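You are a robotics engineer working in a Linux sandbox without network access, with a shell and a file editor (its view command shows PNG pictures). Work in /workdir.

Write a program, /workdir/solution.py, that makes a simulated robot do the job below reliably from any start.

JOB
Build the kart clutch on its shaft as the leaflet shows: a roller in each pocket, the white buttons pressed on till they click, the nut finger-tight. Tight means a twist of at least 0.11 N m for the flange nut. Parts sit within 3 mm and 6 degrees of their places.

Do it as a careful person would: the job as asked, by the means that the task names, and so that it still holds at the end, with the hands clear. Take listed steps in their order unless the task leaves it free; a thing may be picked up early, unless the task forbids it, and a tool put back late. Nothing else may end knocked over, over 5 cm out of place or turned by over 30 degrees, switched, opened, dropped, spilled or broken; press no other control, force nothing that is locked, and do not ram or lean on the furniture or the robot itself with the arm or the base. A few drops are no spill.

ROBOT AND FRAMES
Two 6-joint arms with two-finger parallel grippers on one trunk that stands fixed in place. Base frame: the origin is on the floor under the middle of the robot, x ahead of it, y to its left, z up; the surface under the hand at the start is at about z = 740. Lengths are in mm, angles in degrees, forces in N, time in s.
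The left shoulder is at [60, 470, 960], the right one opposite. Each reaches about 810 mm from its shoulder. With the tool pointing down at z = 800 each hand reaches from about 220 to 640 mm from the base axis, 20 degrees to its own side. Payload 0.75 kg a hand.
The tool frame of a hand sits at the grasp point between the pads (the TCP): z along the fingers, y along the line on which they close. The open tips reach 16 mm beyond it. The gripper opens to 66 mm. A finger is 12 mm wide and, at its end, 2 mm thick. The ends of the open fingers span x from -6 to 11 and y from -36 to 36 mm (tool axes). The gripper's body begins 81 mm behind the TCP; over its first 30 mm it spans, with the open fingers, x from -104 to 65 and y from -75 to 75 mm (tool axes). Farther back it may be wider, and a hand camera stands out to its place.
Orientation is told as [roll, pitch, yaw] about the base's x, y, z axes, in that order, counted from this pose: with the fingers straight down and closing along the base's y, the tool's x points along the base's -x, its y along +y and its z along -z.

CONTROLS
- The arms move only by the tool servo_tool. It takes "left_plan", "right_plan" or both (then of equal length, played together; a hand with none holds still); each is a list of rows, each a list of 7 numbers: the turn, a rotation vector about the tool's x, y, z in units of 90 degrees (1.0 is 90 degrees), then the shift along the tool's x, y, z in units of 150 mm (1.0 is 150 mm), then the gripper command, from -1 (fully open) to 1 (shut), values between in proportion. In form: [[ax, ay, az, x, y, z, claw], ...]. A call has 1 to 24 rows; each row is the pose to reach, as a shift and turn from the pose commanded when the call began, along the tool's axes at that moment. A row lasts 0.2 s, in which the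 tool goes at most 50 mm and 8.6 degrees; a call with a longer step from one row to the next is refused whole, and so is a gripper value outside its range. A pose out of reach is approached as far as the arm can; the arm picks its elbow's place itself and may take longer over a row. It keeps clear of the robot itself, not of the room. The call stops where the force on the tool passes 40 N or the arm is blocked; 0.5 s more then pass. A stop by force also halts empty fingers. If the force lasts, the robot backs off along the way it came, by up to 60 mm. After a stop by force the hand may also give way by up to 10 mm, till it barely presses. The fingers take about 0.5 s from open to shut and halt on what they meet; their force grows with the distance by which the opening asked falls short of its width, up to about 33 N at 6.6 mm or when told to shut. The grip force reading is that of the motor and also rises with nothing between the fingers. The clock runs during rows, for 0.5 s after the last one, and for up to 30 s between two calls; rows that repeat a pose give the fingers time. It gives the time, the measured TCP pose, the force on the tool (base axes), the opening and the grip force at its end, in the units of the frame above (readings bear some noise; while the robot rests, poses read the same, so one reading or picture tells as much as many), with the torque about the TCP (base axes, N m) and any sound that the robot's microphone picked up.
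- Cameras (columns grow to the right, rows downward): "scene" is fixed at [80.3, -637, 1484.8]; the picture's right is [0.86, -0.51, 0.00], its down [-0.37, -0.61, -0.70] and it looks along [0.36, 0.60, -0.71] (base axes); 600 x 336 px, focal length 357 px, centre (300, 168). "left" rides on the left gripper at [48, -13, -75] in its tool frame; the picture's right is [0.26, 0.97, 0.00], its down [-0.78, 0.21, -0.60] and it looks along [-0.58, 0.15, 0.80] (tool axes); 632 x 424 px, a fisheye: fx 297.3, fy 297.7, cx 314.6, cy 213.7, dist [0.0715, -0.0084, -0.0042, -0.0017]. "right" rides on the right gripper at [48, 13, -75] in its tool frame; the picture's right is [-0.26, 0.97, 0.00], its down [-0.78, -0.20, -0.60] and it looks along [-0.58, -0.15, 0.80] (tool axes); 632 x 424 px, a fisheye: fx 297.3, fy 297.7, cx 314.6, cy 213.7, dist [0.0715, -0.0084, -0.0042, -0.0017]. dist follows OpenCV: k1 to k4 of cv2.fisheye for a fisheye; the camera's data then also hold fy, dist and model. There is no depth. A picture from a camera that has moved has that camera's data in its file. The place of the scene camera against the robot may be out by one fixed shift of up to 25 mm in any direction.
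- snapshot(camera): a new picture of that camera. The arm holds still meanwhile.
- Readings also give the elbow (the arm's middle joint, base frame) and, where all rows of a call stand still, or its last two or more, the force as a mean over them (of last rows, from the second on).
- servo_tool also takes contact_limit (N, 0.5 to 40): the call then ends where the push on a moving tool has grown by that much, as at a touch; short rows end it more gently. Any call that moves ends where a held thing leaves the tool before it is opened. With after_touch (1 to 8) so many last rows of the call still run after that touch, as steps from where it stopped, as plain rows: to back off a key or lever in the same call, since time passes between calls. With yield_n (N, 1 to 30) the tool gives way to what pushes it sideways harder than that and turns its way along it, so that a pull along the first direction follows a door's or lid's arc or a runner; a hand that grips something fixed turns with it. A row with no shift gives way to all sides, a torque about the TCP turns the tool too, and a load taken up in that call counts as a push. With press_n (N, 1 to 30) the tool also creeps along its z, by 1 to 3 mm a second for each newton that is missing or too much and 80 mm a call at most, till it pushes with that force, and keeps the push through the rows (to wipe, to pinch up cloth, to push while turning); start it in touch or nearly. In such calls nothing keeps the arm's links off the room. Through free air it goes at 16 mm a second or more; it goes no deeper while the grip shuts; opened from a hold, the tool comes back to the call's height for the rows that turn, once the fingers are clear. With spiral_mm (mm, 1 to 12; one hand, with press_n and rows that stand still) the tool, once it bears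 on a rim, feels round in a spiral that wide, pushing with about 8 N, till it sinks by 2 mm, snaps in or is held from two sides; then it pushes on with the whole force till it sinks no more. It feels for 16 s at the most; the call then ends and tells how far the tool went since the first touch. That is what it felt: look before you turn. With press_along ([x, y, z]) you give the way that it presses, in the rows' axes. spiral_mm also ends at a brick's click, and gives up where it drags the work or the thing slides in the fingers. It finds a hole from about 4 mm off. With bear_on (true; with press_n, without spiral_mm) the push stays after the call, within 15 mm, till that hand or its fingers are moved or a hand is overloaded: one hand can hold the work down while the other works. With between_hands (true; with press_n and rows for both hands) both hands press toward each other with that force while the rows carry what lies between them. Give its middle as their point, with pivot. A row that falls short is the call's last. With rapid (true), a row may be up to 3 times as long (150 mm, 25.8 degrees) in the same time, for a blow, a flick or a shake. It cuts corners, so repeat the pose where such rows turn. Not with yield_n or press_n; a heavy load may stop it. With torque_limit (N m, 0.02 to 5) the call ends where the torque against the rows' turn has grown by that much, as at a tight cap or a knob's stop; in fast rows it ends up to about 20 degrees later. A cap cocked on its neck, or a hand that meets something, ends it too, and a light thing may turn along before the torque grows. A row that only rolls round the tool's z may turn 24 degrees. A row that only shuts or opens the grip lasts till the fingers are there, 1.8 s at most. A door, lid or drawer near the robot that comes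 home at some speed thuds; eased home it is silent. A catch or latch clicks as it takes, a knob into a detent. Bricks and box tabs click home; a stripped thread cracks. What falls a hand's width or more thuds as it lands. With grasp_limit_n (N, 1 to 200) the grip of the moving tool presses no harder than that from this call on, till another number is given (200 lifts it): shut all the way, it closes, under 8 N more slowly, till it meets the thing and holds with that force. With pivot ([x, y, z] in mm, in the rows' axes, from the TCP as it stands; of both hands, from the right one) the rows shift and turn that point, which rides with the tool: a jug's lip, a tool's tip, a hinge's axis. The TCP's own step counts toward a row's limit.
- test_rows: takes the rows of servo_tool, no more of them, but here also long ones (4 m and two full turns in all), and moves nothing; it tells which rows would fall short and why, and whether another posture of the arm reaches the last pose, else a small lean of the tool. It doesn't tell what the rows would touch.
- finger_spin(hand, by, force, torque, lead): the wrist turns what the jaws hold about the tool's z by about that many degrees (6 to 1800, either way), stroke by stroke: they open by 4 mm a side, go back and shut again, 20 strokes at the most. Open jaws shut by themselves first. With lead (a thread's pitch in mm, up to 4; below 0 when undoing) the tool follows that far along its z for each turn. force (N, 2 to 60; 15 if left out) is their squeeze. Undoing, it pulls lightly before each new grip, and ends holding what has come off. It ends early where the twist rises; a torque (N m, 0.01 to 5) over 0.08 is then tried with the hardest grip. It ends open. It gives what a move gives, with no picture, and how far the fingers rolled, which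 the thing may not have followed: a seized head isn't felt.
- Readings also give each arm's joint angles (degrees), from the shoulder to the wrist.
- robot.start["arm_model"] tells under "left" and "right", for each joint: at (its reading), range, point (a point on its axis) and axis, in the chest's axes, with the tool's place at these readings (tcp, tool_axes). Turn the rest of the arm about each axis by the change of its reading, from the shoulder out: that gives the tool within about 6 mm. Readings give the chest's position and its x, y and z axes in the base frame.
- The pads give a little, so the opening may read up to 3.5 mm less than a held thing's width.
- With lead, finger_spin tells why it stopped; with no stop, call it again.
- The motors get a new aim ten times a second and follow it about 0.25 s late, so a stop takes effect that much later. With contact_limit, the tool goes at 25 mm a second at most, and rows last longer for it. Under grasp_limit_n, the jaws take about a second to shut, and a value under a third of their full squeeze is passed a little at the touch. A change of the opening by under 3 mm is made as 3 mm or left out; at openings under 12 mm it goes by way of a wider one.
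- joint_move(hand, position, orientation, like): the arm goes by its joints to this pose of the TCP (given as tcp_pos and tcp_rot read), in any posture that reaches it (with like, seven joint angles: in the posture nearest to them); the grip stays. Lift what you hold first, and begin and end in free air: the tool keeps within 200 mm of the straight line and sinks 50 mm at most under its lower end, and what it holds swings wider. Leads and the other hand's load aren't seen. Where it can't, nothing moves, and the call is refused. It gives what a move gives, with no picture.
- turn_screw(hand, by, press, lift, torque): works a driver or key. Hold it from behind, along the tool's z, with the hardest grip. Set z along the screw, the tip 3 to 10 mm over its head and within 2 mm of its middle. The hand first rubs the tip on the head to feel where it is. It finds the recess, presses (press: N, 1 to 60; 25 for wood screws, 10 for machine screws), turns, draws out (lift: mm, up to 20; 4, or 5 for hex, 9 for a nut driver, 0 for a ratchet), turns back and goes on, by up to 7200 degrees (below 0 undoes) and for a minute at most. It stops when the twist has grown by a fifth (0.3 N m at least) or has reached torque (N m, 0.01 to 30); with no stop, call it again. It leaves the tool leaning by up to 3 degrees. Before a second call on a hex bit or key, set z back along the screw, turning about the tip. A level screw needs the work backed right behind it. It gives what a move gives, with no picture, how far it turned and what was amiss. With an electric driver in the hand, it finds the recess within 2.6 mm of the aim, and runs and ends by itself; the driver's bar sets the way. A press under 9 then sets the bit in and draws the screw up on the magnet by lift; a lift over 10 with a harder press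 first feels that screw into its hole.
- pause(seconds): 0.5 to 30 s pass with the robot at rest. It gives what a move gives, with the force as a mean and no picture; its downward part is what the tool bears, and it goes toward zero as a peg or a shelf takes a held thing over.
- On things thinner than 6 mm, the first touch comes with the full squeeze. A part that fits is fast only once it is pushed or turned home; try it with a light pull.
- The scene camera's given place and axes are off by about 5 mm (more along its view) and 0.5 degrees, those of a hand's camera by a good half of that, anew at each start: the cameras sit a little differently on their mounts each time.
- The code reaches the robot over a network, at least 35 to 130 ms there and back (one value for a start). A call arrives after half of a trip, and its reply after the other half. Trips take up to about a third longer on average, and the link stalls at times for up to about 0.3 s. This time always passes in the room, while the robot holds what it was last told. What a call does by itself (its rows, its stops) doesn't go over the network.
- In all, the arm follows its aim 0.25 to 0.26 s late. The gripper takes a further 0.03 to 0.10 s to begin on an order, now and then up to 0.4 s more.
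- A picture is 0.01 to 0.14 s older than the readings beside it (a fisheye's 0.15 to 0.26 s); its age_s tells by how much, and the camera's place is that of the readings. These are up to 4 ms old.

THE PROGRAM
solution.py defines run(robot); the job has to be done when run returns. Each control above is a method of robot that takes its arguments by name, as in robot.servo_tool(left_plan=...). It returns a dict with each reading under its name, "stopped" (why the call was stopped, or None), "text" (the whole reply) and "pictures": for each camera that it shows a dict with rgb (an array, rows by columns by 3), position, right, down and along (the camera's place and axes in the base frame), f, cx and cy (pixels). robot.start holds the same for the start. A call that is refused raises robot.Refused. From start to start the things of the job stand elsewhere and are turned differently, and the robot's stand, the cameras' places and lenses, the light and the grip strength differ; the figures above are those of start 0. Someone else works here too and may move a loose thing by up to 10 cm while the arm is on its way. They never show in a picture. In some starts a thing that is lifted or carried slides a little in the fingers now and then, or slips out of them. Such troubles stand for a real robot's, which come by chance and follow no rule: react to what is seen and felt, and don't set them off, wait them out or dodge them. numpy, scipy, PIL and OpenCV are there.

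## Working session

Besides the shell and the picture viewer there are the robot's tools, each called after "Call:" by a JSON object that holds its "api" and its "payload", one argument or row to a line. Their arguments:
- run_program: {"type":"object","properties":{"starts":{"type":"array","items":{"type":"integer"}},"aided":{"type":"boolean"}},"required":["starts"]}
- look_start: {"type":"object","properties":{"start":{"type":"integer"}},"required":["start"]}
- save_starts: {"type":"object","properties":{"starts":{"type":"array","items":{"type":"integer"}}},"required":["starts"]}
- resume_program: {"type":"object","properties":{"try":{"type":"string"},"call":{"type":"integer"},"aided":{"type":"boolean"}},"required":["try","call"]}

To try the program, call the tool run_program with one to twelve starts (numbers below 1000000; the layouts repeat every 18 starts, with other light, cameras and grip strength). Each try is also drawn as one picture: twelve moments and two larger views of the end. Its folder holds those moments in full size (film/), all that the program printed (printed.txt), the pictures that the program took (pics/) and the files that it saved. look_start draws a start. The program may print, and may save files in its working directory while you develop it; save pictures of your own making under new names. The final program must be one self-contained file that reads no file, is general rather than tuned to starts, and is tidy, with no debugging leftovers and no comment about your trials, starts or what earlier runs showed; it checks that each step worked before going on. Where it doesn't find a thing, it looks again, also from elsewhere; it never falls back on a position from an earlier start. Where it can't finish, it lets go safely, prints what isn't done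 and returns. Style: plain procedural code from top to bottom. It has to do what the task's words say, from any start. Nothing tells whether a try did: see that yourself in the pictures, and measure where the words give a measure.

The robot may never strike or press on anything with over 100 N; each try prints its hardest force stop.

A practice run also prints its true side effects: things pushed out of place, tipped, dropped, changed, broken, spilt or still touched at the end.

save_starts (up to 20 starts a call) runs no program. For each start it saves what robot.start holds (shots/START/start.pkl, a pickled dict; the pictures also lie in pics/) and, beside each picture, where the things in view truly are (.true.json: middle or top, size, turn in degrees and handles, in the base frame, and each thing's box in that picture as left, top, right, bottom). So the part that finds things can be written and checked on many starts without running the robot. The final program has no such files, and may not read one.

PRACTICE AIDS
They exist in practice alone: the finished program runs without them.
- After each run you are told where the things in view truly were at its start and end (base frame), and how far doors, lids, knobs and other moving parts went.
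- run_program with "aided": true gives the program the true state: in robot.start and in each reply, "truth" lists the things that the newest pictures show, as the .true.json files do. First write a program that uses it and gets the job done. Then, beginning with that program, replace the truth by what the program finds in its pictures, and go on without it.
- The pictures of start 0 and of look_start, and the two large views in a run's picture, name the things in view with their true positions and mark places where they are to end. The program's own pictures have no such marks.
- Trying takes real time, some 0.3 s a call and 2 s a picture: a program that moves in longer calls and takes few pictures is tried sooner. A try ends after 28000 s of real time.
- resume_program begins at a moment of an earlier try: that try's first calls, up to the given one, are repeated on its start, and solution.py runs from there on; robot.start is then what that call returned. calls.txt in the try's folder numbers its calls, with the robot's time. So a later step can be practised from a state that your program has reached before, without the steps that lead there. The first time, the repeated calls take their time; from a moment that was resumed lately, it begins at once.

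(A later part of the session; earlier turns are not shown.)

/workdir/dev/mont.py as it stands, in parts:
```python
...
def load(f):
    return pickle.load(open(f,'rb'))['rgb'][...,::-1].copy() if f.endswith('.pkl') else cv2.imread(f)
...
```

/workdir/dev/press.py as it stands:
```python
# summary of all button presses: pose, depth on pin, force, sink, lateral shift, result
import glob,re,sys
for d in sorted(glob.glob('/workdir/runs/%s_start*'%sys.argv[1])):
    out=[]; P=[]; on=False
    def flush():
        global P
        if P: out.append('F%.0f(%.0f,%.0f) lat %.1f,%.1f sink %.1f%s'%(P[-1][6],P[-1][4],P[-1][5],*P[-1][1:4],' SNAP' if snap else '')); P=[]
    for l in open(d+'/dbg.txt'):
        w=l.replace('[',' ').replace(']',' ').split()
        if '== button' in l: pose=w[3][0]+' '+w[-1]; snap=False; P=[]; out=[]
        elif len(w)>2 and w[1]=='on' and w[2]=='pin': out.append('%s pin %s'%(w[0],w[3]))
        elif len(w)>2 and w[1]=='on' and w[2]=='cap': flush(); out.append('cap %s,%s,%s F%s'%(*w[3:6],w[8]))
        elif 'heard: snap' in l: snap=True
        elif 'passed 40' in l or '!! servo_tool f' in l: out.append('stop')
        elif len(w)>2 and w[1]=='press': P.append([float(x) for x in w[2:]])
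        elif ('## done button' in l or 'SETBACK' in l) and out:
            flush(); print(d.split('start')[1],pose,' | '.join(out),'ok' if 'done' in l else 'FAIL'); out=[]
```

```bash
cd /workdir && diff src_028/85_pockets.py src/85_pockets.py; for r in 029 030; do python3 dev/press.py $r; done
```

```text
5c5
< ROLLER_DROP, PIN_LENGTH = 3.0, 10.0
---
> ROLLER_DROP, PIN_LENGTH, IN_GRIP = 3.0, 10.0, 25.0
97,103c97,105
< def press_home(robot, hand, point):
<     """Push harder and harder until a click is heard; tells whether it came."""
<     q, force, since = ARM[hand]['q'], 0.0, len(HEARD)
<     while not any('snap' in sound or 'click' in sound for sound in HEARD[since:]):
<         if ARM[hand]['force'][2] > 37 or force > 70:
<             break
<         force += np.clip(0.6 * (38.5 - ARM[hand]['force'][2]), 1, 4)
---
> def clicked():
>     return any('snap' in sound or 'click' in sound for sound in HEARD)
> 
> 
> def press_home(robot, hand, point, most):
>     """Push harder and harder, up to a force, until a click is heard; gives how far the point sank."""
>     q, force, start = ARM[hand]['q'], 0.0, -off_by(hand, point, np.zeros(3))
>     while not clicked() and ARM[hand]['force'][2] < most and force < most + 30:
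>         force += np.clip(0.6 * (most + 1.5 - ARM[hand]['force'][2]), 1, 4)
106c108,109
<         dbg('press', force, off_by(hand, point, true_tool(hand, q)[0] + true_tool(hand, q)[1] @ point), ARM[hand]['force'])
---
>         dbg('press', force, off_by(hand, point, start), ARM[hand]['force'])
>     sunk = off_by(hand, point, start)[2]
108c111,122
<     return any('snap' in sound or 'click' in sound for sound in HEARD[since:])
---
>     return sunk
> 
> 
> def press_cap(robot, hand, cap, most):
>     """Press on a button's cap with the lowest corner of the shut finger tips."""
>     set_grip(robot, hand, 0)
>     corner = min(FINGER_TIP + [[-5, 0, 0], [5, 0, 0]], key=lambda corner: pose(hand)[1][2] @ corner)
>     bring(robot, hand, corner, cap + 9 * UP, 0.8, 2)
>     work_down(robot, hand, corner, cap - 2 * UP, [], 10)
>     dbg('on cap', off_by(hand, corner, cap), ARM[hand]['force'])
>     press_home(robot, hand, corner, most)
>     withdraw(robot, hand)
115a130
>     HEARD.clear()
122a138
>     """Put the held button on its pin and press it, in the grip and then from above, until it clicks."""
128c144,151
<     if not press_home(robot, hand, in_tool(hand, foot_of('button') * UP)):
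---
>     if press_home(robot, hand, in_tool(hand, foot_of('button') * UP), IN_GRIP) > 7.5 and not clicked():
>         raise RuntimeError('the button has missed its pin')
>     let_go(robot, hand)
>     button.update(position=sheave_place('button', button['angle']), turn=np.eye(3))
>     for most in (36, 42):
>         if not clicked():
>             press_cap(robot, hand, at_height(button['position'], top_of(button)), most)
>     if not clicked():
131d153
<     let_go(robot, hand)
38 l 90/-45 442 pin 1.82 | F22(1,-0) lat -1.3,-3.4 sink 5.4 SNAP ok
38 r -180/-45 518 pin 4.51 | F28(-6,-4) lat 4.2,-0.2 sink 6.2 SNAP ok
38 r -100/-45 597 pin 2.35 | F13(0,-0) lat 0.0,0.8 sink 3.1 SNAP ok
42 r -170/-55 412 pin 0.60 | F11(-1,-2) lat 0.8,0.1 sink 3.2 SNAP ok
42 r -160/-50 548 pin 15.55 | 568 pin 1.01 FAIL
42 r -180/-45 647 pin 13.98 | 698 pin 5.55 FAIL
42 r -90/-45 763 pin -0.02 | F37(1,1) lat 2.6,3.2 sink 12.0 FAIL
42 r -100/-45 856 pin 0.83 | F38(2,-0) lat -3.7,10.9 sink 13.9 FAIL
42 r -70/-45 916 pin -1.73 | F34(1,6) lat 2.3,-3.4 sink 14.3 FAIL
42 r -160/-45 974 pin -1.57 | F37(1,2) lat 3.5,2.1 sink 13.5 FAIL
44 r -180/-55 460 pin 0.28 | F38(-0,-3) lat -0.4,-2.2 sink 5.5 FAIL
44 r -180/-55 509 pin 0.20 | F22(-1,-2) lat 0.2,-2.2 sink 4.3 SNAP ok
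44 r -180/-45 560 pin -1.51 | F18(0,-1) lat -0.1,0.6 sink 3.0 SNAP ok
44 l 100/-45 619 pin 0.89 | F23(1,-1) lat 1.2,-1.4 sink 3.9 SNAP ok
46 r -100/-45 492 pin 1.02 | F20(-1,-1) lat -1.3,2.5 sink 4.4 SNAP ok
46 r -100/-50 524 pin -0.94 | F18(2,1) lat -1.3,1.1 sink 3.8 SNAP ok
46 r -180/-45 563 pin 1.95 | F19(-0,-1) lat 0.5,-0.1 sink 3.0 SNAP ok
49 r -90/-55 448 pin 0.04 | F16(-2,-2) lat -0.7,2.8 sink 4.7 SNAP ok
49 l -170/-45 517 pin 2.70 | F18(-0,1) lat -0.6,0.8 sink 2.4 SNAP ok
49 l -180/-45 572 pin 2.16 | F25(-2,4) lat 4.0,-0.7 sink 10.8 SNAP ok
50 r -90/-55 394 pin -0.03 | F14(2,1) lat -1.8,-0.2 sink 3.6 SNAP ok
50 r -180/-45 442 pin 0.44 | F20(-1,-3) lat 0.1,-0.4 sink 3.3 SNAP ok
50 r -180/-55 479 pin 0.23 | F15(-1,-2) lat -1.2,0.4 sink 2.7 SNAP ok
51 r -180/-50 442 pin 1.19 | F14(-0,-2) lat 1.5,0.8 sink 4.4 SNAP ok
51 l -180/-45 495 pin -0.15 | F15(-1,1) lat 0.6,-0.8 sink 3.6 SNAP ok
51 r -100/-55 535 pin 0.68 | F14(1,0) lat -0.6,0.7 sink 3.3 SNAP ok
52 r -100/-55 372 pin -0.25 | F26(-6,-4) lat -0.2,0.7 sink 4.0 SNAP ok
52 r -180/-45 428 pin 0.83 | F31(0,-4) lat 0.1,0.0 sink 6.7 SNAP ok
52 r -100/-45 485 pin 0.80 | F22(-2,-1) lat -1.2,2.4 sink 3.5 SNAP ok
53 l -180/-45 381 pin 5.00 | F37(-5,9) lat -0.7,-1.7 sink 2.6 FAIL
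53 l -160/-50 436 pin -0.09 | F37(-4,10) lat -3.1,-3.8 sink 6.9 FAIL
53 l 59/-50 488 pin 0.27 | F25(-1,4) lat -3.1,-3.8 sink 4.9 SNAP ok
53 r -180/-45 565 pin -0.19 | F33(-4,-8) lat 2.5,-1.8 sink 5.7 SNAP ok
53 r -100/-45 620 pin 0.99 | F39(-1,-2) lat 1.1,3.8 sink 8.2 FAIL
53 r -80/-45 671 pin -0.28 | F28(-3,-2) lat -2.0,2.7 sink 4.8 SNAP ok
55 r -180/-45 445 pin -0.31 | F31(-2,-2) lat 2.0,-0.8 sink 5.5 SNAP ok
55 r -100/-45 482 pin 1.11 | F30(-4,-3) lat -2.0,3.0 sink 5.5 SNAP ok
55 r -110/-45 519 pin 0.94 | F29(-1,0) lat -0.4,1.5 sink 3.6 SNAP ok
101 r -180/-45 547 pin -0.56 | F7(2,0) lat -0.1,1.7 sink 0.3 | cap -1.2,-1.7,-1. F3.6 | F21(5,3) lat -1.7,4.8 sink 3.1 SNAP ok
101 l 100/-45 611 pin -1.89 | F7(3,-2) lat 1.1,-0.3 sink 1.4 | cap -1.1,0.9,0.1 F3.9 | F14(-0,-0) lat 1.0,-1.0 sink 2.3 SNAP ok
119 r -180/-55 417 pin 1.33 | F7(0,0) lat 0.5,0.2 sink 0.7 | cap -0.9,-0.4,0.2 F4.4 | F37(1,0) lat 5.8,-0.6 sink 28.1 | cap -0.3,-1.6,3.1 F1.5 | F40(3,1) lat 4.4,-0.9 sink 25.8 FAIL
119 r -100/-45 614 pin 19.11 FAIL
119 r -180/-45 678 pin 2.87 | 690 pin 4.45 | F7(-1,-1) lat 2.0,6.5 sink 10.0 FAIL
119 r -110/-45 766 pin 17.49 | 799 pin 0.16 FAIL
39 r -180/-45 399 pin 0.65 | F8(0,0) lat 0.7,-0.6 sink 1.2 | cap -0.7,-1.5,-0.2 F3.6 | F14(-1,-1) lat 2.1,-1.3 sink 2.6 SNAP ok
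39 r -180/-55 438 pin 2.09 | F8(-1,-2) lat -0.2,0.7 sink 0.4 | cap -1.4,-1.6,-0.2 F4. | F37(-4,-3) lat 9.3,-0.6 sink 25.5 | cap -0.8,-0.7,1.4 F1.7 | F38(-6,-5) lat 8.8,1.1 sink 26.2 FAIL
39 r -70/-45 657 pin 17.90 | 701 pin 18.37 FAIL
43 r -100/-55 375 pin 0.56 | F6(-1,-1) lat -0.5,0.2 sink 0.0 | cap -0.,-1.4,0.7 F5.3 | F14(1,-1) lat -3.7,1.7 sink 3.1 SNAP ok
43 l -180/-45 490 pin 3.46 | F8(-0,1) lat 0.4,-1.1 sink 1.6 | cap -0.8,0.1,1.1 F3. | F21(-1,3) lat -0.2,-2.1 sink 3.9 SNAP ok
60 r -170/-55 458 pin 4.34 | F7(-0,-1) lat 0.0,-0.5 sink 0.5 | cap -0.7,-1.8,-2.8 F5. | F1(-0,1) lat 16.7,11.7 sink 60.3 SNAP ok
60 r -90/-50 512 pin 0.04 | F6(-2,-2) lat 0.1,0.5 sink 0.7 | cap -0.4,-1.1,-1.8 F3.9 | F36(1,1) lat 8.7,6.6 sink 24.8 | cap -0.8,-0.9,-1.7 F3.8 | F39(2,1) lat 2.6,2.8 sink 3.6 FAIL
60 l -170/-45 608 pin -0.40 | F7(1,0) lat -0.6,-0.7 sink 1.5 | cap -1.1,0.9,0.4 F3.9 | F37(-1,2) lat -0.2,3.3 sink 3.4 | cap -1.3,0.6,0.8 F4.3 | F38(1,4) lat -3.8,-5.5 sink 7.5 FAIL
60 l 70/-45 718 pin 1.80 | F6(-2,2) lat -0.7,0.1 sink 0.7 | cap -0.1,1.,0.1 F3.7 | F36(-4,2) lat -4.4,-0.0 sink 3.9 | cap -0.5,0.6,0.7 F3.7 | F26(-2,1) lat -1.8,1.0 sink 3.1 SNAP ok
60 l -180/-45 796 pin 3.85 | F6(0,-1) lat -0.6,0.8 sink 0.3 | cap -0.8,0.6,0.4 F3.8 | F22(-0,-0) lat 0.8,2.3 sink 3.1 SNAP ok
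62 r -180/-50 432 pin 0.62 | F8(-2,-2) lat 1.8,-1.0 sink 1.7 | cap -1.6,-0.6,-0.5 F4.2 | F15(-1,-1) lat 0.5,-2.2 sink 2.3 SNAP ok
62 l 100/-45 490 pin 0.79 | F7(-2,2) lat 0.5,-1.2 sink 1.6 | cap -1.2,1.8,0.1 F3.9 | F22(-2,2) lat -0.4,-2.5 sink 3.2 SNAP ok
62 r -100/-45 551 pin 0.06 | F7(0,-0) lat 0.7,0.6 sink 0.7 | cap -1.9,0.6,0.1 F4.1 | F18(1,0) lat 0.3,2.0 sink 2.5 SNAP ok
66 l 80/-55 444 pin 1.11 | F8(-3,1) lat -0.9,-0.2 sink 1.0 | cap 0.,1.6,0.4 F4.2 | F31(-1,3) lat 20.0,-30.8 sink 98.2 | cap -0.3,1.1,1. F3.9 | F36(-4,2) lat 19.5,-31.6 sink 97.6 FAIL
66 l 100/-45 552 pin -1.24 | F7(-1,1) lat -0.7,0.1 sink 0.8 | cap -1.5,1.5,0.6 F3.8 | F21(-3,1) lat -1.5,-0.9 sink 4.1 SNAP ok
66 r -160/-55 598 pin -0.02 | F7(-1,-0) lat 0.5,-0.2 sink 0.8 | cap -0.7,0.1,1. F3.4 | F36(-3,-5) lat 5.8,-1.6 sink 4.7 | cap -0.4,-0.6,1.1 F3.1 | F38(-2,-3) lat 4.0,-1.0 sink 4.7 SNAP ok
66 r -100/-50 701 pin 1.48 | F6(0,0) lat -0.2,1.2 sink 3.8 | cap -0.5,-1.1,1.2 F3.4 | F34(7,7) lat 24.4,28.5 sink 97.4 | cap -0.5,0.2,4.2 F0.9 | F38(-4,-2) lat 9.3,6.4 sink 27.1 FAIL
66 l -160/-45 836 pin -1.13 | F6(-1,2) lat 0.9,-0.3 sink 3.0 | cap -0.6,0.8,3.1 F1.5 | F38(-2,1) lat -0.6,0.2 sink 1.9 | cap -0.4,2.2,1.9 F0.9 | F37(-0,2) lat -1.6,-0.7 sink 3.5 FAIL
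71 l -180/-45 447 pin -0.89 | F6(-1,2) lat -0.0,-0.4 sink 1.0 | cap -1.4,1.7,0.3 F3.7 | F24(-1,3) lat 0.3,1.3 sink 3.4 SNAP ok
71 r -180/-55 494 pin -0.07 | F7(-1,-2) lat 0.2,0.0 sink 0.7 | cap -1.,-0.8,0.5 F4.6 | F36(-5,-3) lat 10.4,0.7 sink 27.0 | cap 0.1,-0.7,3.9 F1.5 | F39(2,2) lat 6.2,-4.1 sink 26.3 FAIL
71 r -90/-45 626 pin -0.03 | F7(-1,-2) lat -0.3,0.2 sink 1.2 | cap -0.8,-0.8,0.6 F4.9 | F22(-2,-2) lat -1.3,0.8 sink 3.0 SNAP ok
71 r -170/-45 683 pin 0.18 | F6(-1,-2) lat 0.6,-0.3 sink 1.1 | cap -1.1,-1.2,0.5 F4.6 | F19(-1,-2) lat -0.6,1.5 sink 2.9 SNAP ok
73 r -80/-45 531 pin 0.05 | F7(-4,-1) lat -0.1,0.2 sink 0.2 | cap -1.1,-1.1,0.3 F4.8 | F37(-0,0) lat -2.5,-0.1 sink 3.9 | cap -1.2,-1.1,1. F4.3 | F37(-4,-0) lat -4.8,0.8 sink 3.5 FAIL
73 r -180/-45 613 pin -0.33 | F6(1,0) lat 0.1,-0.4 sink 0.1 | cap -0.6,-1.4,-0.5 F5.8 | F38(-1,-2) lat 1.4,-2.1 sink 3.8 | cap -0.2,-2.3,-0.3 F4.7 | F35(-3,-2) lat 3.4,-3.5 sink 4.0 FAIL
73 r 130/-45 698 pin -0.66 | F7(-2,-1) lat -0.0,-1.1 sink 0.9 | cap -0.2,-1.3,0. F4.7 | F38(-2,-1) lat -0.6,-5.3 sink 2.6 | cap 0.4,-1.,0.3 F4.9 | F31(1,2) lat -0.7,-4.3 sink 2.9 SNAP ok
73 r -110/-45 757 pin -0.65 | F7(1,0) lat 0.1,1.0 sink 1.2 | cap -1.3,-0.5,0.8 F6.3 | F11(-1,1) lat 0.3,0.7 sink 1.6 SNAP ok
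73 r -60/-40 815 pin -1.01 | F8(4,1) lat -0.3,0.5 sink 1.8 | cap -2.3,-1.8,0.7 F3.7 | F37(-2,-1) lat -1.9,-0.9 sink 3.2 | cap -1.6,-1.4,0.2 F3.3 | F38(-0,0) lat -4.9,0.6 sink 4.4 SNAP ok
83 r -180/-55 461 pin 0.61 | F7(-1,-1) lat 0.2,-0.2 sink 0.6 | cap -0.4,1.7,1.2 F4.8 | F36(-5,-4) lat 9.6,-0.1 sink 26.2 | cap -0.5,-0.2,3.1 F1.5 | F37(1,0) lat 6.8,-2.1 sink 26.0 FAIL
83 l 100/-45 668 pin 1.10 | F7(-1,1) lat 0.7,-0.9 sink 1.4 | cap -0.8,1.2,-0.3 F4.1 | F18(-3,2) lat 2.3,-1.1 sink 3.9 SNAP ok
83 r -180/-45 824 pin 4.35 | 857 pin -1.72 FAIL
83 r -110/-45 924 pin 18.48 | 945 pin -1.91 | F7(-1,-1) lat -0.5,2.3 sink 1.7 | cap -1.2,-0.1,2.8 F2.7 | F38(1,-0) lat 5.1,9.5 sink 24.6 | cap -0.,-0.4,3.5 F1.9 | F36(-0,-2) lat 4.0,12.7 sink 24.6 FAIL
```

```bash
cd /workdir && grep -n -E "==|SETBACK|## done" runs/030_start43/dbg.txt | cut -c1-150 | tail -42; echo; grep -n -E "==|SETBACK|snug" runs/030_start101/dbg.txt | cut -c1-150
```

```text
25:60 == spacer right 0.49 fit 45/28 120/28
46:92 ## done spacer cpu 3 t 230.10
47:92 == idler right 3.07 shift 45/35 135/35
57:110 == fixed sheave left 1.01 fit -105/28 -59/28
78:143 ## done fixed sheave cpu 7 t 360.60
79:143 == idler right 0.46 fit 0/-10 -90/-10
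97:174 ## done idler cpu 3 t 438.50
98:174 == sliding sheave left 0.97 fit -67/28 -60/28
114:202 ## done sliding sheave cpu 12 t 506.50
115:202 == roller right 0.40 fit -9/0 14/0
130:227 ## done roller cpu 4 t 569.30
131:227 == roller right 0.40 fit -9/0 74/0
146:252 ## done roller cpu 4 t 624.10
147:252 == roller right 0.53 fit -11/0 -44/0
163:275 ## done roller cpu 3 t 675.60
164:275 == roller right 0.54 fit 170/0 -164/-19
182:301 ## done roller cpu 3 t 734.30
183:301 == roller right 0.54 fit -7/0 -45/-10
201:326 ## done roller cpu 3 t 790.20
202:326 == roller right 0.58 fit -9/0 73/10
221:349 ## done roller cpu 3 t 841.00
222:349 == button right 2.11 fit -96/35 -100/-55
226:353 == button right 1.62 fit 83/35 -100/-55
258:392 ## done button cpu 4 t 940.70
259:392 == button right 3.88 shift -16/20 150/20
265:400 SETBACK the fingers met something over the button
273:408 == button right 4.15 shift 1/9 170/10
284:424 == button left 1.57 fit -120/45 -180/-45
287:430 SETBACK the button is not where it was
297:449 == button left 3.68 shift -160/20 -89/20
308:468 == button left 1.57 fit 0/45 -180/-45
343:515 ## done button cpu 4 t 1249.30

30:60 == spacer right 0.47 fit 0/28 45/28
52:94 snug right [ -2.4 -17.6  51.3  29.7] 1.57
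53:94 snug right [-2.7 -6.   2.1  0. ] -24.24
54:94 == button right 7.64 shift 47/51 102/51
60:101 SETBACK the fingers met something over the button
61:105 snug right [ -7.3 -22.   48.   30.6] -0.15
62:105 snug right [-2.7 -6.   2.1  0. ] -24.24
63:105 == button right 8.36 shift 46/47 98/47
70:116 SETBACK the grip on the button missed
71:120 snug right [ -3.9 -17.4  50.3  30. ] 0.06
72:120 snug right [-2.7 -6.   2.1  0. ] -24.24
73:120 == button right 8.44 shift 48/50 102/50
77:123 snug right [  7.3 -13.3  43.5  27.1] 2.32
78:123 snug right [  3.3 -21.8 -34.9  -8. ] 0.98
79:123 == button right 6.54 shift 35/43 106/43
83:129 SETBACK the right hand bears on something
84:133 snug right [ 1.3 16.8  2.6  0. ] -24.24
85:133 snug right [-7.2 -0.2  2.2  0.1] -24.24
86:133 == fixed sheave left 2.35 fit -90/45 -45/45
108:176 == idler left 2.54 fit 15/45 -60/45
129:206 snug right [ 1.3 16.8  2.6  0. ] -24.24
130:206 snug right [-7.2 -0.2  2.2  0.1] -24.24
131:206 == sliding sheave left 2.09 fit -71/45 -45/45
137:215 SETBACK the grip on the sliding sheave missed
138:219 == sliding sheave left 2.09 fit 33/45 -45/45
141:223 SETBACK the sliding sheave is not where it was
143:237 == sliding sheave left 2.09 fit -54/45 -45/45
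175:293 == roller right 0.52 fit 148/0 49/20
191:323 == roller right 0.61 fit -32/10 173/-20
207:347 == roller right 1.15 fit 146/-25 177/-35
225:371 == roller right 2.41 fit -32/20 51/30
243:397 == roller right 2.58 shift -30/20 -180/20
253:414 == roller left 0.87 fit -179/0 112/-39
256:420 == roller left 0.87 fit 177/0 112/-40
289:465 == roller right 1.42 fit -31/40 -95/-19
310:491 snug right [ -2.8 -15.4   1.7   0.4] -24.24
311:491 snug right [ -2.  -20.9   2.   -0.5] -24.25
312:491 == button left inf fit -130/35 -180/-55
313:491 SETBACK no grip on the button is within reach
325:508 == button right 3.49 shift 46/0 120/0
336:525 == button right 1.57 fit 119/45 -180/-45
372:569 == button right 3.49 shift -49/0 150/0
383:588 == button left 1.57 fit -119/45 100/-45
427:694 snug right [-5.2 -4.9  1.8 -0.5] -24.25
428:694 snug right [-5.6 -7.7  2.2 -0.1] -24.24
429:694 == button left inf fit 53/35 -180/-55
430:694 SETBACK no grip on the button is within reach
452:772 snug right [ -6.5 -16.7   2.2  -0. ] -24.25
453:772 snug right [ -5.6 -10.1   2.2   0. ] -24.24
454:772 == button left inf fit 51/35 -180/-55
455:772 SETBACK no grip on the button is within reach
477:850 snug right [  1.3 -16.3   1.9   0. ] -24.25
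478:850 snug right [-5.6 -7.7  2.2 -0.1] -24.24
479:850 == button left inf fit 52/35 -180/-55
480:850 SETBACK no grip on the button is within reach
502:928 snug right [ -1.4 -22.    2.1  -0.1] -24.25
503:928 snug right [-5.6 -7.7  2.2 -0.1] -24.24
504:928 == button left inf fit 52/35 -180/-55
505:928 SETBACK no grip on the button is within reach
527:1006 snug right [ -0.3 -18.9   2.4  -0.4] -24.25
528:1006 snug right [-4.1 -7.1  2.   0.3] -24.24
529:1006 == button left inf fit 52/35 -180/-55
530:1006 SETBACK no grip on the button is within reach
552:1084 snug right [  0.7 -18.6   2.1  -0.4] -24.25
553:1084 snug right [-5.6 -7.7  2.2 -0.1] -24.24
554:1084 == button left inf fit 54/35 -180/-55
555:1084 SETBACK no grip on the button is within reach
577:1162 snug right [-5.4 -1.4  2.1  0.3] -24.25
578:1162 snug right [-4.4  1.8  2.3 -0.2] -24.24
579:1162 == button left inf fit 51/35 -180/-55
580:1162 SETBACK no grip on the button is within reach
```

```bash
cd /workdir && sed -n 52,85p runs/030_start101/dbg.txt | cut -c1-170; echo ======; for s in 83 119; do grep -n -E "snug|== button|SETBACK" runs/030_start$s/dbg.txt | head -8 | cut -c1-150; done; echo =====; sed -n 259,310p runs/030_start43/dbg.txt | cut -c1-170; cat runs/030_start43/printed.txt | tail -5
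```

```text
94 snug right [ -2.4 -17.6  51.3  29.7] 1.57
94 snug right [-2.7 -6.   2.1  0. ] -24.24
94 == button right 7.64 shift 47/51 102/51
97   fits [31. 18. 29. 16.]
97   hole 0.98 0.44 0.34
97 sight button [-0.   2.8  0. ] 3.20 90.00 0.44 1.00
98 bring 0 [-1.   0.7 -0. ]
101 down [-2.8 -0.3 -6.8] [2.2 0.8 0.8]
101 SETBACK the fingers met something over the button
105 snug right [ -7.3 -22.   48.   30.6] -0.15
105 snug right [-2.7 -6.   2.1  0. ] -24.24
105 == button right 8.36 shift 46/47 98/47
108   fits [34. 18. 30. 17.]
108   hole 1.15 0.49 0.40
108 sight button [-0.1 -1.   0. ] 3.12 90.00 0.49 1.00
111 bring 2 [ 0.7 -0.5  0.2]
114 down [-1.2 -0.5 -3. ] [-2.7 -2.   4.7]
115 gripped 0.00
116 SETBACK the grip on the button missed
120 snug right [ -3.9 -17.4  50.3  30. ] 0.06
120 snug right [-2.7 -6.   2.1  0. ] -24.24
120 == button right 8.44 shift 48/50 102/50
123   fits [30. 17. 25. 15. 15. 13.]
123   hole 1.06 0.45 0.37
123 sight button [1.3 3.5 0. ] 17.22 90.00 0.45 1.00
123 snug right [  7.3 -13.3  43.5  27.1] 2.32
123 snug right [  3.3 -21.8 -34.9  -8. ] 0.98
123 == button right 6.54 shift 35/43 106/43
126   fits [38. 17. 31. 15.]
126   hole 0.94 0.54 0.43
126 sight button [-1.4 -2.1  0. ] 0.92 90.00 0.54 1.00
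129 SETBACK the right hand bears on something
133 snug right [ 1.3 16.8  2.6  0. ] -24.24
133 snug right [-7.2 -0.2  2.2  0.1] -24.24
======
50:90 snug right [ -6.3 -20.4  46.5  31.9] 0.19
51:90 snug right [  7.5 -18.8   2.5  -0.6] -23.88
52:90 == button right 8.09 shift 44/46 99/46
271:438 == button right 1.58 fit -59/40 -180/-50
275:441 == button right 1.62 fit -74/35 -180/-55
323:502 SETBACK the button does not click
338:513 == button right 1.67 shift 150/-45 120/45
344:520 SETBACK the grip on the button missed
47:89 snug right [ -5.3 -20.8  45.7  31.1] 0.10
48:89 snug right [-6.6 -1.3  2.5 -0.2] -23.89
49:89 == button right 8.05 shift 44/45 99/45
255:392 == button right 1.58 fit -59/40 -180/-50
259:396 == button right 1.65 fit -79/35 -180/-55
309:458 SETBACK the button does not click
317:466 == button right 1.67 shift 150/-45 120/45
323:473 SETBACK the grip on the button missed
=====
392 == button right 3.88 shift -16/20 150/20
396   fits [47. 23. 41. 18.]
396   hole None 0.66 0.52
396 sight button [0.9 0.1 0. ] 1.93 90.00 0.66 1.00
397 bring 0 [-0.8  0.9 -1.4]
400 down [-1.1 -1.  -7.2] [-6.2 -7.3 14.1]
400 SETBACK the fingers met something over the button
408 sheave [-0.6 -0.1  0. ] -0.07 0.63
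408 pocket 0 [ 0.  -1.3  0.3] 1.00
408 pocket 60 [ 0.  -1.5  0.7] 1.00
408 pocket 120 [ 0.  -0.4  1.7] 1.00
408 pocket 180 [0.  0.8 0.6] 1.00
408 pocket 240 [-0.   1.  -0.7] 1.00
408 pocket 300 [-0.  -0.8 -1.2] 1.00
408 == button right 4.15 shift 1/9 170/10
412   fits [42. 22. 33. 17.]
412   hole None 0.51 0.61
412 sight button [-0.4 -0.5  0. ] 0.21 90.00 0.61 1.00
413 bring 0 [0.9 0.8 0.2]
414 down [-0.3 -0.4  0. ] [-2.  -2.3  1.4]
415 gripped 21.80
417 in hand [-0.4 -0.7  0. ] 0.36
420 sink 18.03 13.00 [-0.5 -0.8 -5.8] [-0.7 -1.3  1.3]
421 sink 5.85 7.85 [ 0.1 -0.1 -0.1] [-1.1 -2.7  7. ]
421 put down [ 0.1 -0.1  0.4]
424 == button left 1.57 fit -120/45 -180/-45
430   fits [0. 0. 0. 0.]
430 sight failed button [-1.3 -6.6  0. ] 0.00 0.02
430 SETBACK the button is not where it was
440 sheave [-1.5  0.2  0. ] 0.78 0.58
440 pocket 0 [ 0.  -1.8  0.2] 1.00
440 pocket 60 [ 0.  -2.3  0.4] 1.00
440 pocket 120 [ 0.  -0.7  2. ] 1.00
440 pocket 180 [-0.   0.7 -0.1] 1.00
440 pocket 240 [-0.   1.3 -1.1] 1.00
440 pocket 300 [-0.  -0.4 -1.4] 1.00
449    spot button [212.7 -66.6 746.5] 90.00 0.99 0.46
449    spot button [ 193.  -181.   750.5] 0.00 0.50 0.31
449 == button left 3.68 shift -160/20 -89/20
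455   fits [40. 20. 35. 17. 20. 22.]
455   hole None 0.44 0.47
455 sight button [-0.3 -1.4  0. ] 1.01 90.00 0.47 1.00
457 bring 1 [-1.1  0.6 -1.4]
459 down [ 0.7 -0.3  0.1] [ 1.9 -4.6 -2.7]
460 gripped 20.30
462 in hand [-1.  -0.1  0. ] 0.23
464 sink 19.99 13.00 [-2.4  0.7 -7.5] [-1.5  1.3  1.5]
465 sink 7.50 9.50 [-2.4  1.6 -0.5] [-3.4  3.9  3.8]
465 put down [-2.4  1.6  0. ]
468 == button left 1.57 fit 0/45 -180/-45
472   fits [37. 14. 33. 13.]
472   hole -0.06 0.39 0.43
calibration: 3009 marks, misfit 0.25 mm
setback: the fingers met something over the button
setback: the button is not where it was
no button is to be seen
not done: button, ramp plate, washer, nut
```

```bash
cd /workdir && cat dev/tr.py; ls runs/030_start43 | grep -v -E "^[vs][0-9]" ; python3 - <<'E'
import pickle,glob,numpy as np
np.set_printoptions(precision=1,suppress=True)
for f in sorted(glob.glob('runs/030_start43/v*.pkl')):
    v=pickle.load(open(f,'rb'))
    if v['call']<60 and v['call']%8 or 60<v['call']<345: continue
    t=[x for x in (v['truth'] or []) if 'button' in str(x.get('name',''))] if isinstance(v['truth'],list) else v['truth']
    if v['call']<400 and v['call']>390: print(t)
    try: print(v['call'],v['hand'],[(x['name'][-3:],np.round(x.get('middle',x.get('top')),0).tolist()) for x in t])
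    except Exception as e: print(e,type(t)); break
E
```

```text
# usage: tr.py run name lo hi : truth of a thing in the logged views
import sys,pickle,glob
d,name,lo,hi=sys.argv[1],sys.argv[2],int(sys.argv[3]),int(sys.argv[4])
for c in range(lo,hi+1):
    try: v=pickle.load(open(d+'/v%03d.pkl'%c,'rb'))
    except FileNotFoundError: continue
    print(c,v['hand'],[([int(x) for x in t['centre']],int(t['yaw']),t['tilt']) for t in v['truth'] or [] if name in t['name']])
arm.pkl
calls.txt
dbg.txt
film
film.png
log.pkl
pics
printed.txt
solution.py
loop of ufunc does not support argument 0 of type NoneType which has no callable rint method <class 'list'>
```

```bash
cd /workdir && python3 dev/tr.py runs/030_start43 button 0 60 | awk 'NR%6==0'; python3 dev/tr.py runs/030_start43 button 349 600 | cut -c1-150 | head -40
```

```text
25 left [([369, -111, 746], 160, 90), ([187, -178, 746], 101, 90), ([395, -311, 746], -97, 90)]
46 right [([369, -111, 746], 160, 90), ([187, -178, 746], 101, 90), ([395, -311, 746], -97, 90)]
349 right [([369, -111, 746], 160, 90), ([187, -178, 746], 101, 90), ([395, -311, 746], -97, 90)]
353 right [([369, -111, 746], 160, 90), ([187, -178, 746], 101, 90), ([395, -311, 746], -97, 90)]
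358 right [([369, -111, 746], 160, 90), ([187, -178, 746], 101, 90), ([395, -311, 746], -97, 90)]
363 right [([369, -111, 746], 160, 90), ([187, -178, 746], 101, 90), ([397, -311, 747], -172, 90)]
368 right [([369, -111, 746], 160, 90), ([187, -178, 746], 101, 90), ([485, -73, 857], -100, 0)]
375 right [([369, -111, 746], 160, 90), ([187, -178, 746], 101, 90), ([486, -73, 839], -101, 0)]
392 right [([369, -111, 746], 160, 90), ([187, -178, 746], 101, 90), ([484, -71, 839], -100, 0)]
396 right [([369, -111, 746], 160, 90), ([187, -178, 746], 101, 90), ([484, -71, 839], -100, 0)]
408 right [([369, -111, 746], 160, 90), ([187, -178, 746], 101, 90), ([484, -71, 839], -100, 0)]
412 right [([369, -111, 746], 160, 90), ([187, -178, 746], 101, 90), ([484, -71, 839], -100, 0)]
417 right [([368, -111, 747], 158, 89), ([187, -178, 746], 101, 90), ([484, -71, 839], -100, 0)]
430 left [([210, -70, 746], -160, 90), ([187, -178, 746], 101, 90), ([484, -71, 839], -100, 0)]
440 right [([210, -70, 746], -160, 90), ([187, -178, 746], 101, 90), ([484, -71, 839], -100, 0)]
443 right [([210, -70, 746], -160, 90), ([187, -178, 746], 101, 90), ([484, -71, 839], -100, 0)]
446 right [([210, -70, 746], -160, 90), ([187, -178, 746], 101, 90), ([484, -71, 839], -100, 0)]
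449 right [([210, -70, 746], -160, 90), ([187, -178, 746], 101, 90), ([484, -71, 839], -100, 0)]
455 left [([210, -70, 746], -160, 90), ([187, -178, 746], 101, 90), ([484, -71, 839], -100, 0)]
462 left [([210, -69, 746], -161, 90), ([187, -178, 746], 101, 90), ([484, -71, 839], -100, 0)]
472 left [([434, 72, 746], -91, 90), ([187, -178, 746], 101, 90), ([484, -71, 839], -100, 0)]
478 left [([434, 73, 746], -92, 90), ([187, -178, 746], 101, 90), ([484, -71, 839], -100, 0)]
483 left [([434, -19, 854], 10, 0), ([187, -178, 746], 101, 90), ([484, -71, 839], -100, 0)]
490 left [([434, -19, 840], 11, 0), ([187, -178, 746], 101, 90), ([484, -73, 839], -101, 0)]
515 right [([435, -21, 839], 11, 0), ([187, -178, 746], 101, 90), ([485, -73, 839], -100, 0)]
524 left [([435, -21, 839], 11, 0), ([187, -178, 746], 101, 90), ([485, -73, 839], -100, 0)]
527 left [([435, -21, 839], 11, 0), ([187, -178, 746], 101, 90), ([485, -73, 839], -100, 0)]
531 left [([435, -21, 839], 11, 0), ([187, -178, 746], 101, 90), ([485, -73, 839], -100, 0)]
534 left [([435, -21, 839], 11, 0), ([187, -178, 746], 101, 90), ([485, -73, 839], -100, 0)]
537 left [([435, -21, 839], 11, 0), ([187, -178, 746], 101, 90), ([485, -73, 839], -100, 0)]
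541 left [([435, -21, 839], 11, 0), ([187, -178, 746], 101, 90), ([485, -73, 839], -100, 0)]
544 left [([435, -21, 839], 11, 0), ([187, -178, 746], 101, 90), ([485, -73, 839], -100, 0)]
547 left [([435, -21, 839], 11, 0), ([187, -178, 746], 101, 90), ([485, -73, 839], -100, 0)]
552 right [([435, -21, 839], 11, 0), ([187, -178, 746], 101, 90), ([485, -73, 839], -100, 0)]
555 right [([435, -21, 839], 11, 0), ([187, -178, 746], 101, 90), ([485, -73, 839], -100, 0)]
559 right [([435, -21, 839], 11, 0), ([187, -178, 746], 101, 90), ([485, -73, 839], -100, 0)]
562 right [([435, -21, 839], 11, 0), ([187, -178, 746], 101, 90), ([485, -73, 839], -100, 0)]
565 right [([435, -21, 839], 11, 0), ([187, -178, 746], 101, 90), ([485, -73, 839], -100, 0)]
569 right [([435, -21, 839], 11, 0), ([187, -178, 746], 101, 90), ([485, -73, 839], -100, 0)]
572 right [([435, -21, 839], 11, 0), ([187, -178, 746], 101, 90), ([485, -73, 839], -100, 0)]
575 right [([435, -21, 839], 11, 0), ([187, -178, 746], 101, 90), ([485, -73, 839], -100, 0)]
584 left [([435, -21, 839], 11, 0), ([187, -178, 746], 101, 90), ([485, -73, 839], -100, 0)]
```

View /workdir/runs/030_start43/film.png

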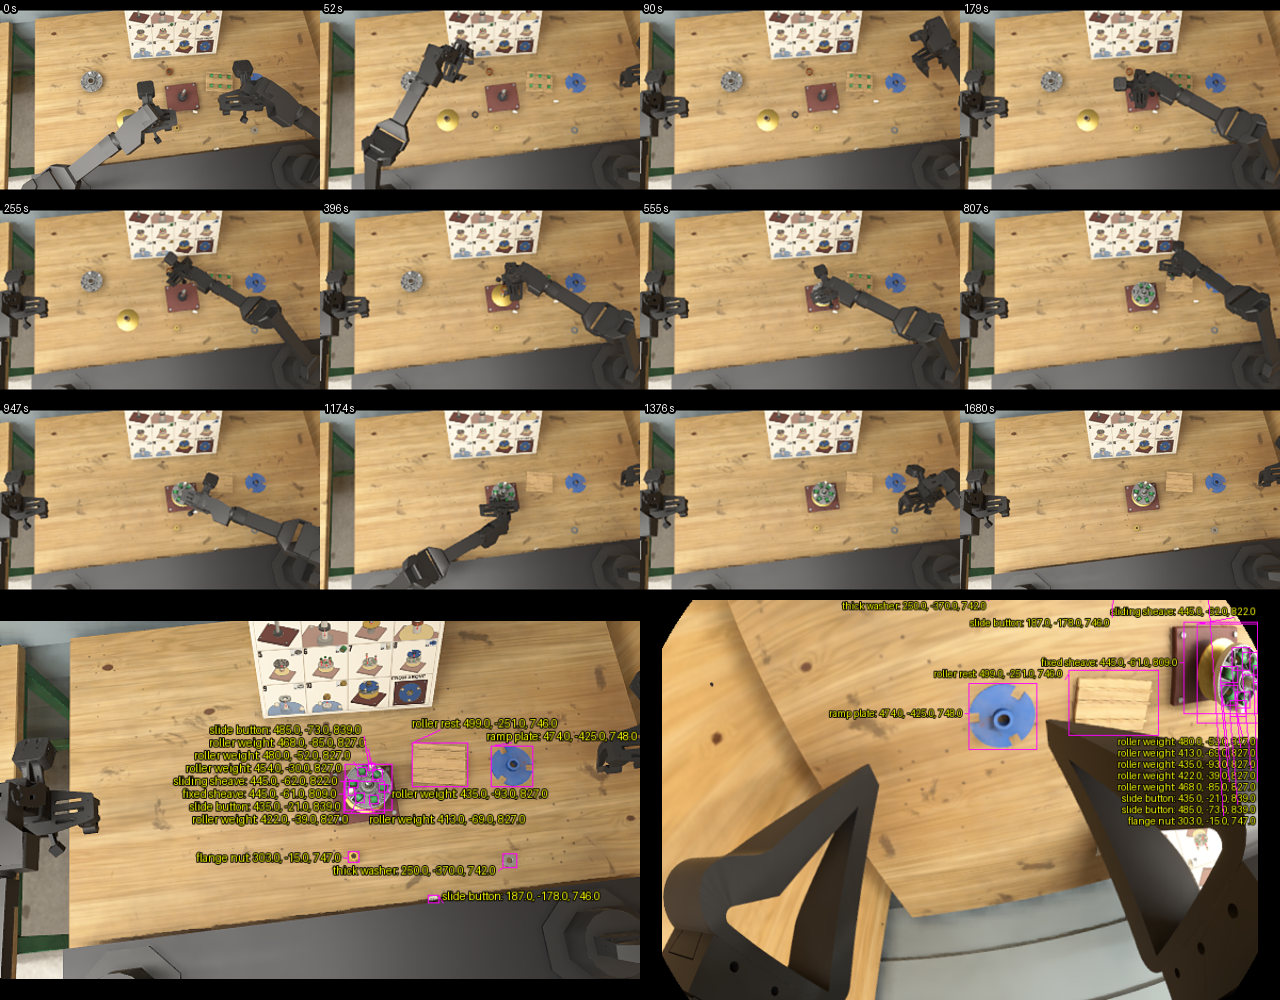

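```bash
cd /workdir && python3 - <<'E'
import json,glob
for s in range(18):
    T={}
    for f in glob.glob('shots/%d/pics/*.true.json'%s):
        j=json.load(open(f))
        for t in (j if isinstance(j,list) else j.get('things',j)):
            T[(t['name'],tuple(int(x) for x in t.get('centre',t.get('middle',[0,0]))[:2]))]=t
    print(s,[k[1] for k in T if 'button' in k[0]], 'minx',min((k[1][0],k[0]) for k in T))
E
python3 dev/tr.py runs/030_start43 button 0 30 | head -5;  sed -n 1,25p runs/030_start43/dbg.txt | grep -E "button|calib"; grep -E "spot button" runs/026_start25/dbg.txt | head; python3 dev/tr.py runs/026_start25 button 0 30 | head -3
```

```text
0 [(593, -258), (585, -22), (316, -399)] minx (237, 'ramp plate')
1 [(489, -473), (594, -131), (565, -439)] minx (271, 'ramp plate')
2 [(539, -229), (521, -89), (360, -73)] minx (269, 'flange nut')
3 [(626, -76), (362, -374), (406, -477)] minx (278, 'idler bushing')
4 [(296, -156), (383, -429), (581, -296)] minx (253, 'fixed sheave')
5 [(394, -342), (544, -569), (612, -294)] minx (308, 'thick washer')
6 [(389, -271), (307, 3), (451, -285)] minx (307, 'slide button')
7 [(369, -111), (187, -178), (395, -311)] minx (187, 'slide button')
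8 [(388, -220), (408, -287), (689, -253)] minx (279, 'sliding sheave')
9 [(614, -113), (601, -64), (325, -445)] minx (325, 'slide button')
10 [(370, -88), (567, -361)] minx (268, 'shaft spacer')
11 [(330, -235), (363, -126), (621, -40)] minx (330, 'slide button')
12 [(353, 85), (603, 7), (302, -75)] minx (276, 'shaft spacer')
13 [(413, -221), (495, -172), (594, 201)] minx (316, 'ramp plate')
14 [(378, -389), (646, -306)] minx (315, 'sliding sheave')
15 [(600, -216), (267, -293), (366, -130)] minx (246, 'flange nut')
16 [(553, -307), (397, -603), (449, -286)] minx (253, 'roller weight')
17 [(548, 20), (618, -167), (315, -290)] minx (279, 'roller weight')
8 left [([369, -111, 746], 160, 90), ([187, -178, 746], 101, 90), ([395, -311, 746], -97, 90)]
11 left [([369, -111, 746], 160, 90), ([187, -178, 746], 101, 90), ([395, -311, 746], -97, 90)]
15 left [([369, -111, 746], 160, 90), ([187, -178, 746], 101, 90), ([395, -311, 746], -97, 90)]
18 left [([369, -111, 746], 160, 90), ([187, -178, 746], 101, 90), ([395, -311, 746], -97, 90)]
21 left [([369, -111, 746], 160, 90), ([187, -178, 746], 101, 90), ([395, -311, 746], -97, 90)]
60    spot button [ 398.  -308.   746.5] 90.00 0.99 0.44
60    spot button [ 371.  -108.5  746.5] 90.00 0.95 0.37
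60    spot button [ 784.8 -279.   746.5] 90.00 0.66 0.13
60    spot button [ 769.3 -308.3  746.5] 90.00 0.55 0.12
60    spot button [625.2 368.3 746.5] 90.00 0.46 0.22
60    spot button [ 737.  -291.6  746.5] 90.00 0.39 0.15
60    spot button [ 398.1 -306.8  746.5] 0.99 0.36
60    spot button [ 188.7 -175.7  746.5] 0.95 0.38
60    spot button [ 370.8 -107.6  746.5] 0.94 0.33
60    spot button [ 781.  -274.   746.5] 0.68 0.14
60    spot button [ 763.  -305.3  746.5] 0.56 0.11
8 left [([369, -111, 746], 160, 90), ([187, -178, 746], 101, 90), ([395, -311, 746], -97, 90)]
11 left [([369, -111, 746], 160, 90), ([187, -178, 746], 101, 90), ([395, -311, 746], -97, 90)]
15 left [([369, -111, 746], 160, 90), ([187, -178, 746], 101, 90), ([395, -311, 746], -97, 90)]
```

```bash
cd /workdir && grep -n "ROBOT_FRONT" src_026/*.py src_028/*.py src/*.py | cut -c1-190; grep -E "== button|SETBACK|## done button" runs/026_start25/dbg.txt; ls runs | grep -E "start(7|25|43|61)$"; cat dev/tplan.py; cat dev/lib.py
```

```text
src_026/60_find.py:18:ROBOT_FRONT = 175
src_026/60_find.py:194:    WORK['free'][:, :left + 4] = WORK['free'][:, left + wide - 4:] = WORK['free'][grid[..., 0] <= ROBOT_FRONT] = False
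src_026/65_plan.py:24:    heights[grid[..., 0] < ROBOT_FRONT] = TABLE + 95
src_026/65_plan.py:75:    costs[able] += 2 * ((points[..., 0] < ROBOT_FRONT + 14) & (points[..., 2] > TABLE + 38)).any(1)
src_028/60_find.py:20:ROBOT_FRONT, RACK_HEIGHT = 175, 8
src_028/60_find.py:232:    bench = (WORK['leaflet'] == 0) & (grid[..., 0] > ROBOT_FRONT + 24)
src_028/65_plan.py:24:    heights[grid[..., 0] < ROBOT_FRONT] = TABLE + 95
src_028/65_plan.py:83:    costs[able] += 2 * ((points[..., 0] < ROBOT_FRONT + 14) & (points[..., 2] > TABLE + 38)).any(1)
src/60_find.py:20:ROBOT_FRONT, RACK_HEIGHT = 175, 8
src/60_find.py:232:    bench = (WORK['leaflet'] == 0) & (grid[..., 0] > ROBOT_FRONT + 24)
src/65_plan.py:24:    heights[grid[..., 0] < ROBOT_FRONT] = TABLE + 95
src/65_plan.py:82:    costs[able] += 2 * ((points[..., 0] < ROBOT_FRONT + 14) & (points[..., 2] > TABLE + 38)).any(1)
64 SETBACK the spacer is not where it was
380 == button right 2.11 True -95/35 -180/-55
384 == button right 1.62 True 82/35 -180/-55
414 ## done button cpu 2 t 976.20
414 == button right 4.17 False 3/-35 -60/-35
430 == button left 1.57 True -150/45 -180/-45
466 ## done button cpu 2 t 1103.20
466 == button right 3.89 False -18/20 150/20
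476 SETBACK the fingers met something over the button
484 == button right 3.97 False 161/-25 29/-25
494 SETBACK the fingers met something over the button
501 == button right 4.20 False 0/9 50/10
517 == button right 1.57 True 119/45 -100/-45
550 SETBACK the button does not click
566 == button right 1.57 True 119/45 -80/-45
602 ## done button cpu 2 t 1418.00
013_start7
024_start7
025_start25
026_start25
030_start43
exec(open('/workdir/dev/lib.py').read()); exec(open('/workdir/src/90_run.py').read())
def dbg(*a): pass
def lean_of(R): return '%d'%(np.degrees(np.arcsin(np.clip(-R[2,0],-1,1))))
def lean(R): return int(round(np.degrees(np.arctan2(R[2,0]*1,-R[2,2]))))
out=[]
def carry_out(robot,t,p):
    k=t['kind']; o='%s:%s%.1f%s'%(k[:3],p['hand'][0].upper(),p['cost'],'' if (p['move']=='fit') else '>')
    if p['cost']>2.2 or not (p['move']=='fit'): out.append(o)
    if not np.isfinite(p['cost']): out.append('at %s yaw %d'%((t['position']-WORK['axis'])[:2].round(),azimuth(t['turn'][:,2]))); p['move']='fit'; p['goal']=seats_for(k)[0]
    t['position'],t['turn']=p['goal']; t['fitted']=(p['move']=='fit')
    if (p['move']=='fit') and k in SHEAVE_PLACES: t['angle']=min(SHEAVE_PLACES[k][2],key=lambda a:gap(sheave_place(k,a),t['position']))
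def reach(robot,hand,hub,grip): return False
def inspect_sheave(robot):
    import inspect; a=inspect.stack()[1].frame.f_locals['angle']; out.append('turn%d'%a); move_sheave(sheave()['position'],rot_z(a)@sheave()['turn'])
if __name__=='__main__':
  for d in (sys.argv[1:] or SURV):
    ARM.update(pickle.load(open(d+'/arm.pkl','rb'))); W,T=pickle.load(open(d+'/world.pkl','rb')); WORK.update(W); THINGS[:]=T; map_ground(); t0=time.time(); out.clear()
    for _ in range(50):
        if not still_to_fit() or not loose(still_to_fit()[0]): break
        advance(None,still_to_fit()[0])
    print(d[-7:],'%.0fs'%(time.time()-t0),*out,still_to_fit(),flush=True)
import glob, pickle, sys, time
for f in sorted(glob.glob('/workdir/src/[1-8]*.py')): exec(compile(open(f).read(),f,'exec'))
def dbg(*a): print(*a)
np.set_printoptions(precision=2,suppress=True,linewidth=170)
def oldview(f):
    p=pickle.load(open(f,'rb')); h=p['h']
    if 'lens' not in ARM[h]: learn_lens(h,{'pictures':{h:p},h+'_tcp_rot':p['rot'],h+'_tcp_pos':p['tcp']})
    v=dict(hand=h,q=p['q'],rgb=p['rgb'],width=p['width'],name=f.split('/')[-1][:-4])
    v['clear']=cv2.erode((blur(p['rgb'].max(2),2)>8).astype(np.uint8),disc(4))
    return locate(v)
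def showcal():
    for h in HANDS: print(h,{k:np.round(ARM[h][k],2).tolist() for k in TERMS})
def save(name,im): cv2.imwrite(name,np.clip(im,0,255).astype(np.uint8)[...,::-1] if im.ndim==3 else np.clip(im,0,255).astype(np.uint8))
def tile(ims,cols):
    H=max(i.shape[0] for i in ims); W=max(i.shape[1] for i in ims)
    ims=[np.pad(i,((0,H-i.shape[0]),(0,W-i.shape[1]),(0,0))) for i in ims]
    while len(ims)%cols: ims.append(np.zeros_like(ims[0]))
    return np.vstack([np.hstack(ims[i:i+cols]) for i in range(0,len(ims),cols)])
def rays_of(view,uv):
    L=ARM[view['hand']]['lens']; xy=(np.asarray(uv,float).reshape(-1,2)-L['centre'])/L['focal']; rd=np.linalg.norm(xy,axis=1)
    th=np.linspace(0,1.4,2000); t=np.interp(rd,th*np.polyval(np.r_[L['dist'][::-1],1],th**2),th)
    return np.c_[xy*(np.sin(t)/np.maximum(rd,1e-9))[:,None],np.cos(t)]@view['axes'].T
def gam(im,g=0.7): return 255*(np.clip(im,0,255)/255.)**g
def rect_h(v,c,z,half,s=6):
    a=np.arange(-half*s,half*s+1)/s; X,Y=np.meshgrid(a,a,indexing='ij')
    return sample(v['rgb'],project(v,np.dstack([c[0]+X,c[1]+Y,z+0*X])),cv2.INTER_CUBIC).astype(np.float32)
def rect_v(v,c,z0,z1,half,s=6,ticks=True):
    side=unit(np.cross(UP,at_height(c,0)-at_height(v['eye'],0)))
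    Z,U=np.meshgrid(np.arange(z1*s,z0*s,-1)/s,np.arange(-half*s,half*s+1)/s,indexing='ij')
    im=np.ascontiguousarray(gam(sample(v['rgb'],project(v,at_height(c,0)+U[...,None]*side+Z[...,None]*UP),cv2.INTER_CUBIC)).astype(np.uint8))
    for z in range(int(z0),int(z1)):
        if z%5==0: cv2.line(im,(0,int((z1-z)*s)),(8,int((z1-z)*s)),(0,0,255),1); cv2.putText(im,str(z-740),(9,int((z1-z)*s)+4),0,0.35,(0,0,255),1)
    for u in range(-half,half+1):
        cv2.line(im,((u+half)*s,0),((u+half)*s,9 if u%5==0 else 4),(0,0,255),1)
    return im
def circ(c,r,z,n=90):
    a=np.linspace(0,2*np.pi,n,endpoint=False); return np.c_[c[0]+r*np.cos(a),c[1]+r*np.sin(a),np.full(n,z)]
def draw(v,curves,box,s=4,g=0.7):
    x0,y0,x1,y1=box; im=np.ascontiguousarray(cv2.resize(gam(v['rgb'][y0:y1,x0:x1],g).astype(np.uint8),None,fx=s,fy=s,interpolation=cv2.INTER_CUBIC))
    for P in curves:
        for p in (project(v,P)-[x0,y0]+0.5)*s-0.5: cv2.circle(im,(int(round(p[0])),int(round(p[1]))),1,(255,0,0),-1)
    return im
def around(v,P,half):
    u=project(v,np.array(P,float)).round().astype(int); x0=int(np.clip(u[0]-half,0,632-2*half)); y0=int(np.clip(u[1]-half,0,424-2*half)); return (x0,y0,x0+2*half,y0+2*half)
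def old4(n,h):
    p=pickle.load(open('/workdir/runs/004_start0/'+n+'.pkl','rb')); R=Rotation.from_euler('xyz',p['rot'],degrees=True).as_matrix()@TOOL_DOWN
    v=dict(hand=h,q=inverse(h,np.array(p['tcp']),R),rgb=p['rgb'],width=p['width'],name=n); v['clear']=np.ones((424,632),np.uint8); return locate(v)
def rect_l(v,c,yaw,z,u0,u1,w,s=10,g=0.8):
    U,W=np.meshgrid(np.arange(u0*s,u1*s+1)/s,np.arange(-w*s,w*s+1)/s)
    P=at_height(c,z)+U[...,None]*heading(yaw)+W[...,None]*heading(yaw-90)
    im=np.ascontiguousarray(gam(sample(v['rgb'],project(v,P),cv2.INTER_CUBIC),g).astype(np.uint8))
    for u in range(int(u0),int(u1)+1):
        x=int((u-u0)*s); cv2.line(im,(x,0),(x,8 if u%5==0 else 4),(0,0,255),1)
        if u%10==0: cv2.putText(im,str(u),(x-6,20),0,0.35,(0,0,255),1)
    for u in range(-w,w+1): cv2.line(im,(0,int((u+w)*s)),(8 if u%5==0 else 4,int((u+w)*s)),(0,0,255),1)
    return im
def load_run(d,lo=0,hi=9999):
    ARM.update(pickle.load(open(d+'/arm.pkl','rb'))); out=[]
    for f in sorted(glob.glob(d+'/v*.pkl')):
        if lo<=int(f.split('/v')[-1][:-4])<=hi: out.append(load_view(f))
    return sorted(out,key=lambda v:v['call'])
def load_view(f):
    v=pickle.load(open(f,'rb')); LOAD[v['hand']]=v.get('load',0); locate(v); LOAD[v['hand']]=0; v['clear']=clear_of_fingers(v); return v
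SURV=['runs/011_start0','runs/011_start1']+['runs/013_start%d'%s for s in (2,3,22,5,6,7,8,9,10,11,12,13)]
def truths(V):
    T={}
    for v in V:
        for t in v['truth'] or []: T[t['name'],tuple(t['centre'])]=t
    return list(T.values())
def overlay(v,kind,p,R,half=70,s=4):
    o=outline_of(kind,(v['eye']-p)@R); P=o[:,0]@R.T+p; return draw(v,[P],around(v,P.mean(0),half),s)
def lying(yaw): return rot_z(yaw)@rot_y(90)
```

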